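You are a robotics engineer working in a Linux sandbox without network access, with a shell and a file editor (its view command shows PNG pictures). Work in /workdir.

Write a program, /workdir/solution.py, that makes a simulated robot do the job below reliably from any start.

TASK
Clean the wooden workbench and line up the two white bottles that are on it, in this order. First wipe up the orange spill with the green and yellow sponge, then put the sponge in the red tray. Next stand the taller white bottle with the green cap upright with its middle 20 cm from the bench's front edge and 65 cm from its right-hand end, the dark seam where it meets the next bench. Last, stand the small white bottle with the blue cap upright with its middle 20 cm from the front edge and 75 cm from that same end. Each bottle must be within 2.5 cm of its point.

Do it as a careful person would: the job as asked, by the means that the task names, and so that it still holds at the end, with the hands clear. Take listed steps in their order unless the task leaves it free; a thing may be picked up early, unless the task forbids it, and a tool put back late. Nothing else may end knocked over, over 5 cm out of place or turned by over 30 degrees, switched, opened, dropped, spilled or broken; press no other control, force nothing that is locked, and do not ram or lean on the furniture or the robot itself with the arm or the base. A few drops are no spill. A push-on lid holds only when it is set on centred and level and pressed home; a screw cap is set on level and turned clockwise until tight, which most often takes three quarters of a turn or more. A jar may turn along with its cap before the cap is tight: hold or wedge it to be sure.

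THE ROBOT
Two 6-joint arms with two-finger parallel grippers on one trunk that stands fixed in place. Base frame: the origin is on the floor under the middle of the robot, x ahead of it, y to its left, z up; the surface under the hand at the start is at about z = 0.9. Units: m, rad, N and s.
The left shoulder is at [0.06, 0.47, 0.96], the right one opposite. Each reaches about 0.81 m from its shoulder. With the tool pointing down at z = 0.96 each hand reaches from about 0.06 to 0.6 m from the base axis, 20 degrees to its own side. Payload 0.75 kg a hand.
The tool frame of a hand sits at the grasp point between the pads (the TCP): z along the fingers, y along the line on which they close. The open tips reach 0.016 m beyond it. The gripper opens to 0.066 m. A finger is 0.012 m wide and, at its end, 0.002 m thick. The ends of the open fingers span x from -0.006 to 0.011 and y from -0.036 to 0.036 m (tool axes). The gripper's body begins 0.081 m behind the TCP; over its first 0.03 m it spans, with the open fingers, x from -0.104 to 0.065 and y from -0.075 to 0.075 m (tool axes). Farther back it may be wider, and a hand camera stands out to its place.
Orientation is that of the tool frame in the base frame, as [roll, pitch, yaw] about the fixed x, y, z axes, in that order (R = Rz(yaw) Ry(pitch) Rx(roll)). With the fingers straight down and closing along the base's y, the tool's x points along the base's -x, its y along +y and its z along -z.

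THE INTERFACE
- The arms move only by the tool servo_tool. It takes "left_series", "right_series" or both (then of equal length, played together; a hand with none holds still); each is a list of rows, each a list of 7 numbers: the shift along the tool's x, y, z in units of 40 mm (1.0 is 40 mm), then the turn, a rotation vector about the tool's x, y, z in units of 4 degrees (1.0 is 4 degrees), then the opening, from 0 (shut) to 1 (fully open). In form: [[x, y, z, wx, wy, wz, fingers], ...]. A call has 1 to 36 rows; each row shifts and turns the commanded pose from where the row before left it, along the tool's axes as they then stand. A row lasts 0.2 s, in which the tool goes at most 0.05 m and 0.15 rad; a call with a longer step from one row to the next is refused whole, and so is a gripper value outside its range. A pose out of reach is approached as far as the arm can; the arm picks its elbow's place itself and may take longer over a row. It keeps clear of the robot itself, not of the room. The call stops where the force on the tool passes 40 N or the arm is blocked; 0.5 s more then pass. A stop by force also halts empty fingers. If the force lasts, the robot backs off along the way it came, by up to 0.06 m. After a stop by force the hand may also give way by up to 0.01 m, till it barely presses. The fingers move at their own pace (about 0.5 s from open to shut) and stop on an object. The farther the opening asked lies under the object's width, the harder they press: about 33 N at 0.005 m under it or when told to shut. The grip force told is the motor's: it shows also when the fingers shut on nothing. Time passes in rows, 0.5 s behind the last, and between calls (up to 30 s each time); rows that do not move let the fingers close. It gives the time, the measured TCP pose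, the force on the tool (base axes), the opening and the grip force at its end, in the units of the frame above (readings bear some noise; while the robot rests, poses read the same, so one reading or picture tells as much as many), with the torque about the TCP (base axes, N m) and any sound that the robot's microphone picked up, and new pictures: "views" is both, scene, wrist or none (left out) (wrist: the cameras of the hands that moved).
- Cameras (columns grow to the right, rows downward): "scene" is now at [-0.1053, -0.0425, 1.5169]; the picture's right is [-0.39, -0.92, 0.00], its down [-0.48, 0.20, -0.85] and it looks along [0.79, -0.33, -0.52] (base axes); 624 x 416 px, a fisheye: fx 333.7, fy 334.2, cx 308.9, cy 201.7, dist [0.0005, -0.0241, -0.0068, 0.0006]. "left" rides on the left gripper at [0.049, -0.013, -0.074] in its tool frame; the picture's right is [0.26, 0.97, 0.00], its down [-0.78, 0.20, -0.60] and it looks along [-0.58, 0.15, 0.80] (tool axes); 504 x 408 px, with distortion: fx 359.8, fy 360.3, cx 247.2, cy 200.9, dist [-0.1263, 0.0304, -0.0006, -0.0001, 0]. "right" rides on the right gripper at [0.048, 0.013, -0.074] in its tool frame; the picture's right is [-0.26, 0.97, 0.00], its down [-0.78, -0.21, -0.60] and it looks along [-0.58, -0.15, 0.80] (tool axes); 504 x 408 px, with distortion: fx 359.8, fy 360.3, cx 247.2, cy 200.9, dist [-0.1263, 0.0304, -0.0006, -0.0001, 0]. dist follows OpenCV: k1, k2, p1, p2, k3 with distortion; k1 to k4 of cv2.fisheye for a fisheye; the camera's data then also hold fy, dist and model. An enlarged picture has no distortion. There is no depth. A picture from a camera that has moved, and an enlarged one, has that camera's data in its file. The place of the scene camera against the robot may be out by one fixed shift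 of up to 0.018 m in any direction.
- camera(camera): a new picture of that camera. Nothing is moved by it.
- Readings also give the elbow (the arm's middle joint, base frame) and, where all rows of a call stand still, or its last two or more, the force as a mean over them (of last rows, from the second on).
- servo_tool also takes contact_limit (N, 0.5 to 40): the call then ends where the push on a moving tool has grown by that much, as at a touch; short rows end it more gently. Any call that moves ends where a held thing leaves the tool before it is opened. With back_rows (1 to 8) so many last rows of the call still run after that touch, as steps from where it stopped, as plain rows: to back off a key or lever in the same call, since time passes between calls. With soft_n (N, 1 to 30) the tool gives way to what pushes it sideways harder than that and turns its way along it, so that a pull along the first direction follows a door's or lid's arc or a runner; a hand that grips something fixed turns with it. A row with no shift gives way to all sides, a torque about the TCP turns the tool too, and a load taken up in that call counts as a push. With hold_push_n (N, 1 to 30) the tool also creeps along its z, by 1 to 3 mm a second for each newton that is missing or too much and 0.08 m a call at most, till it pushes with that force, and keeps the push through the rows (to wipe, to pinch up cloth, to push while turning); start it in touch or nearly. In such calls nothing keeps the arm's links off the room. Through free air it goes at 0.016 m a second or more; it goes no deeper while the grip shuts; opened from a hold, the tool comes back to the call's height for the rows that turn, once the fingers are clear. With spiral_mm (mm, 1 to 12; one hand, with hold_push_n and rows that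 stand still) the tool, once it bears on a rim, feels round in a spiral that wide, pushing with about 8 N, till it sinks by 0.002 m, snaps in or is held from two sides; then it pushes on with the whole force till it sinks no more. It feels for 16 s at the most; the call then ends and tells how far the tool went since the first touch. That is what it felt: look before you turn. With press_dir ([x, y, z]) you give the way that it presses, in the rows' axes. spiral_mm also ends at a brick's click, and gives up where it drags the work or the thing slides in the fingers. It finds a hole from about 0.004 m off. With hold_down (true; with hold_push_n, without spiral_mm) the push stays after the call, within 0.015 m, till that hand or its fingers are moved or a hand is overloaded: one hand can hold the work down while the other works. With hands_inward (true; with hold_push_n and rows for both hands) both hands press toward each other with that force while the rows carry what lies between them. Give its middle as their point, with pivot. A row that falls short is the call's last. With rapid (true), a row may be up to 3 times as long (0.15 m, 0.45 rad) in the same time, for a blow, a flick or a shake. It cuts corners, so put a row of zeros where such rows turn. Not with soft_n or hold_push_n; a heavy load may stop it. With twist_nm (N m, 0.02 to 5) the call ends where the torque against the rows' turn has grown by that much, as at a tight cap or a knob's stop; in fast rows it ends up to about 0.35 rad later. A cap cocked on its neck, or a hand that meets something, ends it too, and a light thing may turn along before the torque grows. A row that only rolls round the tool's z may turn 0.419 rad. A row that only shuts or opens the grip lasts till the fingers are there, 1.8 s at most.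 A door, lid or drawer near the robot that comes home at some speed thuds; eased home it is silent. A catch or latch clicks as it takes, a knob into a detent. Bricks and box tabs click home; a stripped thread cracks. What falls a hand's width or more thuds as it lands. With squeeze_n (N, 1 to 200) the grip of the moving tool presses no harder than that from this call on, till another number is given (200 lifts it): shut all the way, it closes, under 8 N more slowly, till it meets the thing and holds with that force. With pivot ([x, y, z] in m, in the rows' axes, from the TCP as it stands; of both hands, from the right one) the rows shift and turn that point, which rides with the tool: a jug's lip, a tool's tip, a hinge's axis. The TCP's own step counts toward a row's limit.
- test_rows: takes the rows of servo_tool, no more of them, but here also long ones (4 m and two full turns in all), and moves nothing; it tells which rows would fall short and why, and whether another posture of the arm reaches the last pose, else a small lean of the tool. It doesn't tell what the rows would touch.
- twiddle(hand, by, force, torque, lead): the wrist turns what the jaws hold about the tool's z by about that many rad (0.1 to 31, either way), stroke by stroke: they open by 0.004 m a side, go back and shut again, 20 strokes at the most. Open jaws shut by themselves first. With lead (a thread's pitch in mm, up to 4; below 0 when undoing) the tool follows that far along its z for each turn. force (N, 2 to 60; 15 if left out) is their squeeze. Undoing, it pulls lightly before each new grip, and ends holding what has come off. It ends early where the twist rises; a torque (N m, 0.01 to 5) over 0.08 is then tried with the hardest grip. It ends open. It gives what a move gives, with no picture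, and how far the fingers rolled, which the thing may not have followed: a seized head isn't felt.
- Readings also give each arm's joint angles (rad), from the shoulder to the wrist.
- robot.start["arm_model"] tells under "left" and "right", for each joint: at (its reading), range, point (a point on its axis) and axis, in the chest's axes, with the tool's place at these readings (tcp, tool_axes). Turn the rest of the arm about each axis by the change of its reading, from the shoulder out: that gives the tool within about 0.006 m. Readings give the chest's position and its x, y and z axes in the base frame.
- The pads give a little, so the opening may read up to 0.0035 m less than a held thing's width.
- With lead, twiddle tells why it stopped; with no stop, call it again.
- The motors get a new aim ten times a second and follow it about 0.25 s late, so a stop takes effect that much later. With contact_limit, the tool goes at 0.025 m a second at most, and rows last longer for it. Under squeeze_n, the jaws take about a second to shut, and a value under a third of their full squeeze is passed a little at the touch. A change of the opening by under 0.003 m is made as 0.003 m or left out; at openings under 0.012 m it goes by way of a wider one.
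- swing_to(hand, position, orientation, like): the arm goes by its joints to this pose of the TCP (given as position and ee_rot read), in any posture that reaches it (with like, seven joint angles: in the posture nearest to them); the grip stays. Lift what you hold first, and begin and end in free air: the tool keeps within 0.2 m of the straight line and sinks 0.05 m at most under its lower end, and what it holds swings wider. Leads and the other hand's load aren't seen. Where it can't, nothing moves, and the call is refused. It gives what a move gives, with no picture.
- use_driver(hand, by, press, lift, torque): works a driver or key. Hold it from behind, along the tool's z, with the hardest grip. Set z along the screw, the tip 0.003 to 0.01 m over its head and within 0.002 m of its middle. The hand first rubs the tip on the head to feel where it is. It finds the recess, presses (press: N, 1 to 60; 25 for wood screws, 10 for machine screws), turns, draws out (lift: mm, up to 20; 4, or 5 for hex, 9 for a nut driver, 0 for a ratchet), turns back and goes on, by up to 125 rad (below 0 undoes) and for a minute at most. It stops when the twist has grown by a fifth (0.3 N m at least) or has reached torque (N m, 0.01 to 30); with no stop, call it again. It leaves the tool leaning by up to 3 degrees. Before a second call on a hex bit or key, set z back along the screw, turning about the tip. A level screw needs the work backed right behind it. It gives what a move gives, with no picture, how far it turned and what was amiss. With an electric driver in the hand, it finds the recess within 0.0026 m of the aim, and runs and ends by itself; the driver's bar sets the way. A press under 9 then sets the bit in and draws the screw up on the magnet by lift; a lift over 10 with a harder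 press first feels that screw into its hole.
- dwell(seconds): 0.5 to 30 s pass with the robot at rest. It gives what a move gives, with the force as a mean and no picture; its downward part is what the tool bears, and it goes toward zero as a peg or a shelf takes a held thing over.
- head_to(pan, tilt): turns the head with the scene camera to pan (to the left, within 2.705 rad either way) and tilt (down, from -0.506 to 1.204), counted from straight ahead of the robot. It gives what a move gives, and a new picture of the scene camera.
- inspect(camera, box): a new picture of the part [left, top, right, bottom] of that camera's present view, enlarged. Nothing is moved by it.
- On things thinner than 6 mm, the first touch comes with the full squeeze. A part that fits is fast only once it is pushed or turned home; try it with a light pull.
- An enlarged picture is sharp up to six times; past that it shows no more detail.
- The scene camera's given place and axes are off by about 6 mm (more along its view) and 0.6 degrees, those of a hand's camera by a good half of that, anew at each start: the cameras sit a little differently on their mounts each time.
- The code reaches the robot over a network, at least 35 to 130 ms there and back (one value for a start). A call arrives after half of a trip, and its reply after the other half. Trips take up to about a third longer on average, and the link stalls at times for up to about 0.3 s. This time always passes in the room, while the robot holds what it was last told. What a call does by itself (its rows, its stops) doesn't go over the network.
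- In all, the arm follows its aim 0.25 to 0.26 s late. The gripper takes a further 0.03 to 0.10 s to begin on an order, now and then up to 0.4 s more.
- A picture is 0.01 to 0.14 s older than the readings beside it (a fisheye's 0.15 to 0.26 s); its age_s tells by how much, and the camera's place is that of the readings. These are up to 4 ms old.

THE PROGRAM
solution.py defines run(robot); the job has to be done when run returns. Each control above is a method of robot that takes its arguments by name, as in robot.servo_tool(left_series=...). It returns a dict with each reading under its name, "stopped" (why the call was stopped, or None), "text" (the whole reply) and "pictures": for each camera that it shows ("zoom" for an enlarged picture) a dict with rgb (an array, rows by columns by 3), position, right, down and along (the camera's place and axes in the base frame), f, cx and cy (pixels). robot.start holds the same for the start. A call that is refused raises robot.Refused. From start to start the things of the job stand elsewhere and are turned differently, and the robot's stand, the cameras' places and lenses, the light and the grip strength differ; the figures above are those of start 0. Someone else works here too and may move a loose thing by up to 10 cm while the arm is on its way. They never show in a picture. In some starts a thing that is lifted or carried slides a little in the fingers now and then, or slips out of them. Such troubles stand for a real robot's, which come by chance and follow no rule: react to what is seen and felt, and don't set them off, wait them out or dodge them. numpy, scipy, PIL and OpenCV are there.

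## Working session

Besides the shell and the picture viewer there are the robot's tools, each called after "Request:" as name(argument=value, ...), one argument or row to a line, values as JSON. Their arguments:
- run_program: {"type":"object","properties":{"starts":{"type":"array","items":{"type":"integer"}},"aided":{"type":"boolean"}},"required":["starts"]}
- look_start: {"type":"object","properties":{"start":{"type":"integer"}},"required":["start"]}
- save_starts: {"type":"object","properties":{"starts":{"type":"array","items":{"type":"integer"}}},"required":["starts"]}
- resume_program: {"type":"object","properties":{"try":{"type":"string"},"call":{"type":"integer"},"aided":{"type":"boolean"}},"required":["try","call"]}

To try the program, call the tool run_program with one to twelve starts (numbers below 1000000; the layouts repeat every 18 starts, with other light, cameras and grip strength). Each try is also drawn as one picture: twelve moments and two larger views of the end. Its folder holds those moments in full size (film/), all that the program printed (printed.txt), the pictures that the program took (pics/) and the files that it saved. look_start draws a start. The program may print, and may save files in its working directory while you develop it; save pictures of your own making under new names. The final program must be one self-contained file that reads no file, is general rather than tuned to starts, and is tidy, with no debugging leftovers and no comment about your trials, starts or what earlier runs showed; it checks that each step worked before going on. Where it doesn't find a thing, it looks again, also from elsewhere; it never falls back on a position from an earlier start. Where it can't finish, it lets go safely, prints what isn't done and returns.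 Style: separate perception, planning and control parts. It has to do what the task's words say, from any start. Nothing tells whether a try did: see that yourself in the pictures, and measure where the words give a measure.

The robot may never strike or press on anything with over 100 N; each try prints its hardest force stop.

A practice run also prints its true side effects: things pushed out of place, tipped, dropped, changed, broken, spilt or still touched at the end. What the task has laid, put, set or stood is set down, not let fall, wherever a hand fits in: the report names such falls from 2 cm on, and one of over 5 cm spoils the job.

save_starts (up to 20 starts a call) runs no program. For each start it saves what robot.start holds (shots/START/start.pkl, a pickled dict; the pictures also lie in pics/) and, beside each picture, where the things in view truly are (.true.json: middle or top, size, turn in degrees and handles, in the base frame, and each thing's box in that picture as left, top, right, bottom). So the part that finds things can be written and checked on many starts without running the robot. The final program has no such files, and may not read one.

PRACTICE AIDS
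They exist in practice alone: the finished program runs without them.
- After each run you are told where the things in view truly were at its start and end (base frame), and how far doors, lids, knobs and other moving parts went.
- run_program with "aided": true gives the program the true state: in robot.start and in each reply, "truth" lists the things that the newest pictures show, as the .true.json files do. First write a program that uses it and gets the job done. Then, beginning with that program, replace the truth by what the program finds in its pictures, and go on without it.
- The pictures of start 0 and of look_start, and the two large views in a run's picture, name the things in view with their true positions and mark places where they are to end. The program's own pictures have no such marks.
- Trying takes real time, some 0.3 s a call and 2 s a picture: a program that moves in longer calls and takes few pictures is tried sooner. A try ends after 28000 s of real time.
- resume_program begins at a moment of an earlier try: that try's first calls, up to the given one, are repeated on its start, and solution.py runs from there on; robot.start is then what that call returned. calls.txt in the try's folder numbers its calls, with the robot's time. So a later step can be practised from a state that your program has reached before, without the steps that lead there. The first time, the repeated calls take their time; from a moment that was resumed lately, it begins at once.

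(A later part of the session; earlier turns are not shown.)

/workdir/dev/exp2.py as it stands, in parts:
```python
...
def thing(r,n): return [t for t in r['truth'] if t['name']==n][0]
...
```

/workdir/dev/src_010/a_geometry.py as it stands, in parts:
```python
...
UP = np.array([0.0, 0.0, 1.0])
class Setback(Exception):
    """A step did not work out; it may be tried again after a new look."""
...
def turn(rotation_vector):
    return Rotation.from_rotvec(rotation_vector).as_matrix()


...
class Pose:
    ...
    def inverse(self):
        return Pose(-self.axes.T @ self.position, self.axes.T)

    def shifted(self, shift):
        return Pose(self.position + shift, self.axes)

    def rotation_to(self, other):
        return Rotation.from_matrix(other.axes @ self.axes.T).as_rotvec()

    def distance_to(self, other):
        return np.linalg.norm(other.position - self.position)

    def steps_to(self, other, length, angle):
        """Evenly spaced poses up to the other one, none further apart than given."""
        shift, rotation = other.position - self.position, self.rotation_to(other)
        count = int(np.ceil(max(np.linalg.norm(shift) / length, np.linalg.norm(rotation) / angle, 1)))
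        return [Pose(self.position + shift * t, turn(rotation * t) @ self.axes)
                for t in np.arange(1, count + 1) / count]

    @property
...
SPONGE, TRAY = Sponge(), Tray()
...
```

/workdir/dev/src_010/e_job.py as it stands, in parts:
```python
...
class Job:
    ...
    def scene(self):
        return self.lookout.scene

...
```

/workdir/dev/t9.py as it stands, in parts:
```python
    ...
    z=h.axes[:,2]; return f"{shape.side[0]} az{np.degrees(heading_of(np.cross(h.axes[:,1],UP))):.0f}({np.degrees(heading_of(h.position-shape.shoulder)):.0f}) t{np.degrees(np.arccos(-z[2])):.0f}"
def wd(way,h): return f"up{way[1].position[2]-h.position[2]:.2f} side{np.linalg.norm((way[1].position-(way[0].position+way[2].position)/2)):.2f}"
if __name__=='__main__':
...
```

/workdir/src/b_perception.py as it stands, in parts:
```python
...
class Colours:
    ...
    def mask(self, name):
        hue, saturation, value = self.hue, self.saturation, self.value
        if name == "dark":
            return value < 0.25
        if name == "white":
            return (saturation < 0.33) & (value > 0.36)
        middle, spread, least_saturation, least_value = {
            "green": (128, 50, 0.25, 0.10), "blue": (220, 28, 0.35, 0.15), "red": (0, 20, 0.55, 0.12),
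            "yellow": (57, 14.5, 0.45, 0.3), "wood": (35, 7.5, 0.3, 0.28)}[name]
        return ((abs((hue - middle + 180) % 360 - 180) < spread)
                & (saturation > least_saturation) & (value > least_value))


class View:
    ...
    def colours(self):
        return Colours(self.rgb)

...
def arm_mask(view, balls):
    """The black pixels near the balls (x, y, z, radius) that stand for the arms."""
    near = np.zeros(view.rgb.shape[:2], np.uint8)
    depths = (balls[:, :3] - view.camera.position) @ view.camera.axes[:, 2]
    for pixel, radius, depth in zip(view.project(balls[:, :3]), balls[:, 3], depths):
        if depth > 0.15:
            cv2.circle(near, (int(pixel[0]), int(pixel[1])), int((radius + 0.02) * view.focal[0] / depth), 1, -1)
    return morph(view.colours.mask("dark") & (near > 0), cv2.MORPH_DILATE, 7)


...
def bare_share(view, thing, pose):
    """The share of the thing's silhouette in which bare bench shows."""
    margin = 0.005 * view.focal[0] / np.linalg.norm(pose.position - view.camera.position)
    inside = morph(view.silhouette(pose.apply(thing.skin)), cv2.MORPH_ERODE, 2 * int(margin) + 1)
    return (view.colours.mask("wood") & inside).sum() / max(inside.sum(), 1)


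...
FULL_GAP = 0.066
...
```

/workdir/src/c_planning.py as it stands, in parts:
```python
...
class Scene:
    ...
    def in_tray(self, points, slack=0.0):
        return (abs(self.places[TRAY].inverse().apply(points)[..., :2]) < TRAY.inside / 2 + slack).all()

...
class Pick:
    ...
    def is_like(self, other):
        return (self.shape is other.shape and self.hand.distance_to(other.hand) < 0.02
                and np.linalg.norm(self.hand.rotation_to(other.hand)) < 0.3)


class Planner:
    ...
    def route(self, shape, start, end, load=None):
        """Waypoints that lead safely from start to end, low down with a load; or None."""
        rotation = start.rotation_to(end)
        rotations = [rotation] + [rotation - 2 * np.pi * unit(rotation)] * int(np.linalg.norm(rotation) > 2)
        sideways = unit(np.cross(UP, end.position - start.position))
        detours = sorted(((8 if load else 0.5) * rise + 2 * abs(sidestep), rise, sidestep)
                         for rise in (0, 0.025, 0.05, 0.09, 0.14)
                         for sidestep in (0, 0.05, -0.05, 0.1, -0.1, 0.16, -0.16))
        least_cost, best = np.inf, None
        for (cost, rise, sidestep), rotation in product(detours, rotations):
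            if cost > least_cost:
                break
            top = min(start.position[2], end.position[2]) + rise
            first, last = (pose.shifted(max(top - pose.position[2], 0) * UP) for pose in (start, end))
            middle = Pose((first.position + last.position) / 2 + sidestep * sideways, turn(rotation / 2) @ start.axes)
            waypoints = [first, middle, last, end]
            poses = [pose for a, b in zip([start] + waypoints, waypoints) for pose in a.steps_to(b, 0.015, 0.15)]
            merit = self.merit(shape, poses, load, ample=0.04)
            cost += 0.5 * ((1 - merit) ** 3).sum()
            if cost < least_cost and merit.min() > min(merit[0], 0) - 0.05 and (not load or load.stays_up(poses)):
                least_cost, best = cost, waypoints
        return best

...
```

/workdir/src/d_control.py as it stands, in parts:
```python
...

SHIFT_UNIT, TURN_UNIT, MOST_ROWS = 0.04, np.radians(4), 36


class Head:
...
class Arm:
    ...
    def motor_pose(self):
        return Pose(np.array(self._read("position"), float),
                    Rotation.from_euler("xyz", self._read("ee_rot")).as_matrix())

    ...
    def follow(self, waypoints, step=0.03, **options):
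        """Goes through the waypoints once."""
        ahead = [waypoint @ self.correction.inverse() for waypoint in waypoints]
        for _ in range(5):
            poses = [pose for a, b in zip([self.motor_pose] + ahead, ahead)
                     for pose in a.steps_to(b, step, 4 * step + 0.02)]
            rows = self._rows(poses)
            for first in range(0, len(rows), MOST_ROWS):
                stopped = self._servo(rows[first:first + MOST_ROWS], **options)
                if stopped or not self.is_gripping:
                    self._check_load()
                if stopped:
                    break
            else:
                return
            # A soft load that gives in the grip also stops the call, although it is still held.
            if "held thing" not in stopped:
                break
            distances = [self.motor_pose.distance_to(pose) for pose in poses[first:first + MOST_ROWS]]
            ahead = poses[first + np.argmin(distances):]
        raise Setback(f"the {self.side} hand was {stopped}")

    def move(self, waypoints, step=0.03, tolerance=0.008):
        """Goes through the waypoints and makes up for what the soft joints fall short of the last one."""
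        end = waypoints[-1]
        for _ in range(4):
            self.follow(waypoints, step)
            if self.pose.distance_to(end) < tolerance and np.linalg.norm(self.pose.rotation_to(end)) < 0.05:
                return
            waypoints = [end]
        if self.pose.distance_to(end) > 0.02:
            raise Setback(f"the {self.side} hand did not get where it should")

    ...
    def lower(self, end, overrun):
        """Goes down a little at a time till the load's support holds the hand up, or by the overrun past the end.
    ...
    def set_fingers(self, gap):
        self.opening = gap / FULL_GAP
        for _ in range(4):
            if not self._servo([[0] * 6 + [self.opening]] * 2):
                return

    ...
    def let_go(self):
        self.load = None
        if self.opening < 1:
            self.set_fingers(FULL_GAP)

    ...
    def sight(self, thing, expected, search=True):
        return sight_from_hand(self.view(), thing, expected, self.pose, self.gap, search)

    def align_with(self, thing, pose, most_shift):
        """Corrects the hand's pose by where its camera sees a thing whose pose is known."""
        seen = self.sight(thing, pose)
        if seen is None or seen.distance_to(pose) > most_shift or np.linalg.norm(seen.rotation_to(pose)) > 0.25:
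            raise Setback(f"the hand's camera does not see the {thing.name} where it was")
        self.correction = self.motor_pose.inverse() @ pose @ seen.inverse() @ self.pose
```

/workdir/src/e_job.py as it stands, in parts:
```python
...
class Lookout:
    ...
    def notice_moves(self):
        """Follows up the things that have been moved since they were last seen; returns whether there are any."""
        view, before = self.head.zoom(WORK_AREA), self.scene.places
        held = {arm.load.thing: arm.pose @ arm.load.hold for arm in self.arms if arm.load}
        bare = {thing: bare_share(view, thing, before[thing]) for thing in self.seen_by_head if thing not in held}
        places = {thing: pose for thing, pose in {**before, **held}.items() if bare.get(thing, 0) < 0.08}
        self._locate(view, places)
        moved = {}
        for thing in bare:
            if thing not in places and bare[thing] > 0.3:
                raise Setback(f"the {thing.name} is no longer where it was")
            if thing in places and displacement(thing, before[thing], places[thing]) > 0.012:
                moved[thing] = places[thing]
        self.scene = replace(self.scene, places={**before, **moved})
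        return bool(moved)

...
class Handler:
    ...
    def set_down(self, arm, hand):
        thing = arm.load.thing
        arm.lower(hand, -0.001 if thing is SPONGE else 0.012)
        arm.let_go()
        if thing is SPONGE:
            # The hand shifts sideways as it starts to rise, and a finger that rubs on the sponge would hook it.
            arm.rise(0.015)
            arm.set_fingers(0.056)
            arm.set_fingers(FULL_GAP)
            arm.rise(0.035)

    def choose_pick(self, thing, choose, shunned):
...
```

View /workdir/dev/v.png

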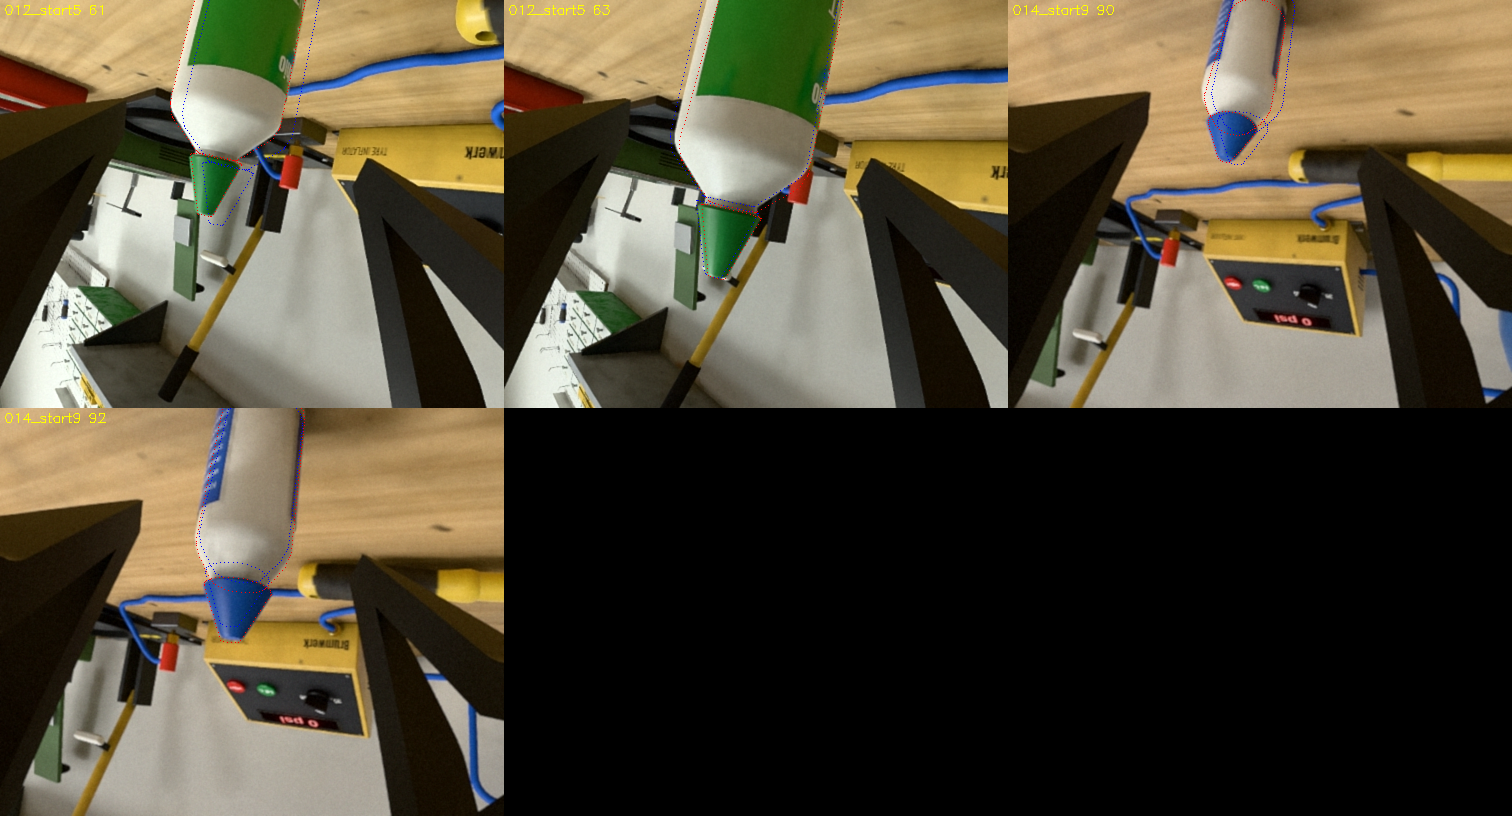

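```bash
cd /workdir && python3 - <<'EOF'
def sub(path, old, new, count=1):
    s=open(path).read()
    assert old in s, (path, old[:60])
    open(path,'w').write(s.replace(old,new,count))
e='src/e_job.py'; d='src/d_control.py'; c='src/c_planning.py'; p='src/b_perception.py'; g='src/a_geometry.py'
sub(e,'''        thing = arm.load.thing
        arm.lower(hand, -0.001 if thing is SPONGE else 0.012)
        arm.let_go()
        if thing is SPONGE:
            # The hand shifts sideways as it starts to rise, and a finger that rubs on the sponge would hook it.
            arm.rise(0.015)
            arm.set_fingers(0.056)
            arm.set_fingers(FULL_GAP)
            arm.rise(0.035)
''','''        if arm.load.thing is SPONGE:
            # The fingertips are kept off the support, and leave briskly so as not to hook the green layer.
            arm.lower(hand.shifted(0.005 * UP), overrun=0)
            arm.let_go()
            arm.follow([arm.pose.shifted(0.075 * UP)], 0.04)
        else:
            arm.lower(hand, overrun=0.012)
            arm.let_go()
''')
sub(e,'''        bare = {thing: bare_share(view, thing, before[thing]) for thing in self.seen_by_head if thing not in held}
''','''        watched = [thing for thing in self.seen_by_head
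                   if thing not in held and (thing is TRAY or not self.scene.in_tray(before[thing].position))]
        bare = {thing: bare_share(view, thing, before[thing]) for thing in watched}
''')
sub(e,"        for thing in bare:\n","        for thing in watched:\n")
sub(d,'''        seen = self.sight(thing, pose)
        if seen is None or seen.distance_to(pose) > most_shift or np.linalg.norm(seen.rotation_to(pose)) > 0.25:
            raise Setback(f"the hand's camera does not see the {thing.name} where it was")
        self.correction = self.motor_pose.inverse() @ pose @ seen.inverse() @ self.pose
''','''        seen = self.sight(thing, pose)
        hand = seen and pose @ seen.inverse() @ self.pose
        if not hand or not hand.is_near(self.pose, most_shift, 0.25):
            raise Setback(f"the hand's camera does not see the {thing.name} where it was")
        self.correction = self.motor_pose.inverse() @ hand
''')
sub(g,'''    def steps_to(self, other, length, angle):
        """Evenly spaced poses up to the other one, none further apart than given."""
        shift, rotation = other.position - self.position, self.rotation_to(other)
        count = int(np.ceil(max(np.linalg.norm(shift) / length, np.linalg.norm(rotation) / angle, 1)))
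        return [Pose(self.position + shift * t, turn(rotation * t) @ self.axes)
                for t in np.arange(1, count + 1) / count]
''','''    def is_near(self, other, distance, angle):
        return self.distance_to(other) < distance and np.linalg.norm(self.rotation_to(other)) < angle

    def steps_through(self, waypoints, length, angle):
        """Poses on the way from this one through the waypoints, none further apart than given."""
        poses = []
        for start, end in zip([self] + waypoints, waypoints):
            shift, rotation = end.position - start.position, start.rotation_to(end)
            count = int(np.ceil(max(np.linalg.norm(shift) / length, np.linalg.norm(rotation) / angle, 1) - 1e-6))
            poses += [Pose(start.position + shift * t, turn(rotation * t) @ start.axes)
                      for t in np.arange(1, count + 1) / count]
        return poses
''')
sub(d,'''            poses = [pose for a, b in zip([self.motor_pose] + ahead, ahead)
                     for pose in a.steps_to(b, step, 4 * step + 0.02)]
''','''            poses = self.motor_pose.steps_through(ahead, step, turn_per_row(step))
''')
sub(d,'''        """Goes through the waypoints and makes up for what the soft joints fall short of the last one."""
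        end = waypoints[-1]
        for _ in range(4):
            self.follow(waypoints, step)
            if self.pose.distance_to(end) < tolerance and np.linalg.norm(self.pose.rotation_to(end)) < 0.05:
                return
            waypoints = [end]
        if self.pose.distance_to(end) > 0.02:
''','''        """Goes through the waypoints in short legs, each of which makes up for what the soft joints fell short."""
        poses, end = self.pose.steps_through(waypoints, step, turn_per_row(step)), waypoints[-1]
        for first in range(0, len(poses), ROWS_PER_LEG):
            self.follow(poses[first:first + ROWS_PER_LEG], step)
        for _ in range(3):
            if not self.pose.is_near(end, tolerance, 0.05):
                self.follow([end], step)
        if self.pose.distance_to(end) > 0.02:
''')
sub(d,'''SHIFT_UNIT, TURN_UNIT, MOST_ROWS = 0.04, np.radians(4), 36

''','''SHIFT_UNIT, TURN_UNIT = 0.04, np.radians(4)
MOST_ROWS, ROWS_PER_LEG = 36, 4


def turn_per_row(step):
    return min(4 * step + 0.02, 0.14)

''')
sub(c,'''        return (self.shape is other.shape and self.hand.distance_to(other.hand) < 0.02
                and np.linalg.norm(self.hand.rotation_to(other.hand)) < 0.3)
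''','''        return self.shape is other.shape and self.hand.is_near(other.hand, 0.02, 0.3)
''')
sub(c,'''        detours = sorted(((8 if load else 0.5) * rise + 2 * abs(sidestep), rise, sidestep)
                         for rise in (0, 0.025, 0.05, 0.09, 0.14)
                         for sidestep in (0, 0.05, -0.05, 0.1, -0.1, 0.16, -0.16))
        least_cost, best = np.inf, None
        for (cost, rise, sidestep), rotation in product(detours, rotations):
''','''        detours = sorted(((6 + 2 * steep if load else 0.5) * rise + 2 * abs(sidestep), rise, steep, sidestep)
                         for rise, steep in [(0, False), *product((0.025, 0.05, 0.09, 0.14), (False, True))]
                         for sidestep in (0, 0.05, -0.05, 0.1, -0.1, 0.16, -0.16))
        least_cost, best = np.inf, None
        for (cost, rise, steep, sidestep), rotation in product(detours, rotations):
''')
sub(c,'''            waypoints = [first, middle, last, end]
            poses = [pose for a, b in zip([start] + waypoints, waypoints) for pose in a.steps_to(b, 0.015, 0.15)]
''','''            waypoints = [first] * steep + [middle, last, end]
            poses = [start] + start.steps_through(waypoints, 0.015, 0.15)
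''')
sub(p,'''        if name == "white":
''','''        if name == "arm":
            return (value < 0.25) | (value < 0.38) & (saturation < 0.25)
        if name == "white":
''')
sub(p,'''view.colours.mask("dark") & (near > 0)''','''view.colours.mask("arm") & (near > 0)''')
s=open('dev/t9.py').read()
s=s.replace('''def wd(way,h): return f"up{way[1].position[2]-h.position[2]:.2f} side{np.linalg.norm((way[1].position-(way[0].position+way[2].position)/2)):.2f}"''','''def wd(way,h): return f"up{way[-3].position[2]-h.position[2]:.2f}/{way[-2].position[2]-h.position[2]:.2f}{'S' if len(way)==4 else ''}"''')
open('dev/t9.py','w').write(s)
EOF
dev/build.sh dev/logwrap.py; python3 dev/t9.py
```

```text
0 r az68(47) t25 up0.15/0.07 wipe up0.02/0.02 0.8 tray up0.11/0.11S m0.43 | r az48(52) t45 m1.0 > m1.0 up0.02/0.02 | l az-36(-57) t45 m1.0 > m1.0 up0.02/0.02 7.7s
1 r az82(68) t30 up0.15/0.07 wipe up0.02/0.02 0.8 tray up0.11/0.11 m0.39 | l az-48(-29) t35 m1.0 > m1.0 up0.02/0.02 | l az-24(-36) t35 m1.0 > m1.0 up0.02/0.02 3.5s
2 r az96(44) t20 up0.15/0.08 wipe up0.02/0.02 0.8 tray up0.11/0.11 m0.43 | l az-60(-38) t45 m1.0 > m1.0 up0.02/0.02 | l az-36(-47) t35 m1.0 > m1.0 up0.02/0.02 2.3s
3 r az26(56) t25 up0.15/0.07 wipe up0.02/0.02 1.0 tray up0.11/0.11 m0.43 | l az-120(-37) t45 m0.7 > m1.0 up0.02/0.02 | l az-36(-43) t35 m0.9 > m1.0 up0.02/0.02 4.1s
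4 r az94(44) t25 up0.15/0.07 wipe up0.02/0.02 1.0 tray up0.11/0.11 m0.33 | l az-120(-43) t45 m0.5 > m1.0 up0.02/0.02 | l az-48(-49) t35 m1.0 > m1.0 up0.02/0.02 6.6s
5 r az19(37) t20 up0.15/0.08 wipe up0.02/0.02 1.0 tray up0.11/0.11 m0.37 | l az-48(-39) t45 m1.0 > m0.8 up0.02/0.02 | l az-84(-55) t45 m1.0 > m1.0 up0.05/0.05 3.9s
6 r az94(54) t25 up0.15/0.07 wipe up0.02/0.02 1.0 tray up0.11/0.11 m0.43 | l az-60(-40) t52 m1.0 > m1.0 up0.02/0.02 | l az-60(-56) t35 m1.0 > m1.0 up0.02/0.02 4.2s
7 r az104(52) t25 up0.15/0.07 wipe up0.02/0.02 1.0 tray up0.11/0.11 m0.43 | r az60(57) t45 m1.0 > m1.0 up0.02/0.02 | l az-48(-56) t35 m1.0 > m1.0 up0.02/0.02 5.1s
8 r az52(52) t30 up0.15/0.07 wipe up0.02/0.02 0.8 tray up0.16/0.16 m0.39 | l az-96(-35) t45 m1.0 > m1.0 up0.02/0.02 | l az-36(-40) t35 m1.0 > m1.0 up0.02/0.02 3.3s
9 r az100(43) t25 up0.15/0.07 wipe up0.02/0.02 1.0 tray up0.11/0.11 m0.43 | l az-12(-35) t45 m0.4 > m0.8 up0.02/0.02 | l az-36(-37) t35 m1.0 > m1.0 up0.02/0.02 3.1s
10 r az82(43) t20 up0.15/0.08 wipe up0.02/0.02 1.0 tray up0.11/0.11 m0.37 | l az-60(-42) t45 m1.0 > m1.0 up0.02/0.02 | l az-36(-57) t45 m1.0 > m1.0 up0.02/0.02 3.9s
11 r az37(53) t25 up0.15/0.07 wipe up0.02/0.02 1.0 tray up0.11/0.11 m0.43 | l az-60(-44) t45 m0.9 > m1.0 up0.02/0.02 | l az-60(-54) t35 m1.0 > m1.0 up0.02/0.02 5.0s
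12 r az34(56) t25 up0.15/0.07 wipe up0.02/0.02 1.0 tray up0.11/0.11 m0.43 | r az48(54) t45 m1.0 > m1.0 up0.02/0.02 | l az-60(-58) t35 m1.0 > m1.0 up0.02/0.02 7.6s
13 r az41(59) t25 up0.15/0.07 wipe up0.02/0.02 1.0 tray up0.11/0.11 m0.43 | l az-12(-35) t45 m1.0 > m1.0 up0.02/0.02 | l az-24(-52) t45 m1.0 > m1.0 up0.02/0.02 4.3s
14 r az145(58) t25 up0.15/0.07 wipe up0.02/0.02 1.0 tray up0.11/0.11 m0.33 | l az-60(-42) t45 m1.0 > m1.0 up0.02/0.02 | l az-48(-57) t35 m1.0 > m1.0 up0.02/0.02 4.1s
15 r az8(42) t25 up0.15/0.07 wipe up0.02/0.02 0.9 tray up0.11/0.11S m0.43 | l az-96(-40) t45 m1.0 > m1.0 up0.02/0.02 | l az-48(-45) t35 m1.0 > m1.0 up0.02/0.02 6.4s
16 r az-32(44) t25 up0.15/0.07 wipe up0.02/0.02 0.9 tray up0.11/0.11 m0.43 | r az72(52) t45 m1.0 > m1.0 up0.02/0.02 | l az-48(-52) t35 m1.0 > m1.0 up0.02/0.02 8.5s
17 r az90(32) t25 up0.15/0.07 wipe up0.02/0.02 1.0 tray up0.11/0.11 m0.43 | r az48(52) t45 m1.0 > m1.0 up0.02/0.02 | l az-36(-59) t45 m1.0 > m1.0 up0.02/0.02 8.9s
```

```bash
cd /workdir; ls; wc -l src/*.py solution.py; cat dev/build.sh
```

```text
__pycache__
dev
pics
runs
shots
solution.py
src
start0
   209 src/a_geometry.py
   517 src/b_perception.py
   344 src/c_planning.py
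   191 src/d_control.py
   347 src/e_job.py
  1677 solution.py
  3285 total
#!/bin/bash
cd /workdir; cat src/*.py $@ > solution.py; python3 -m py_compile solution.py
```

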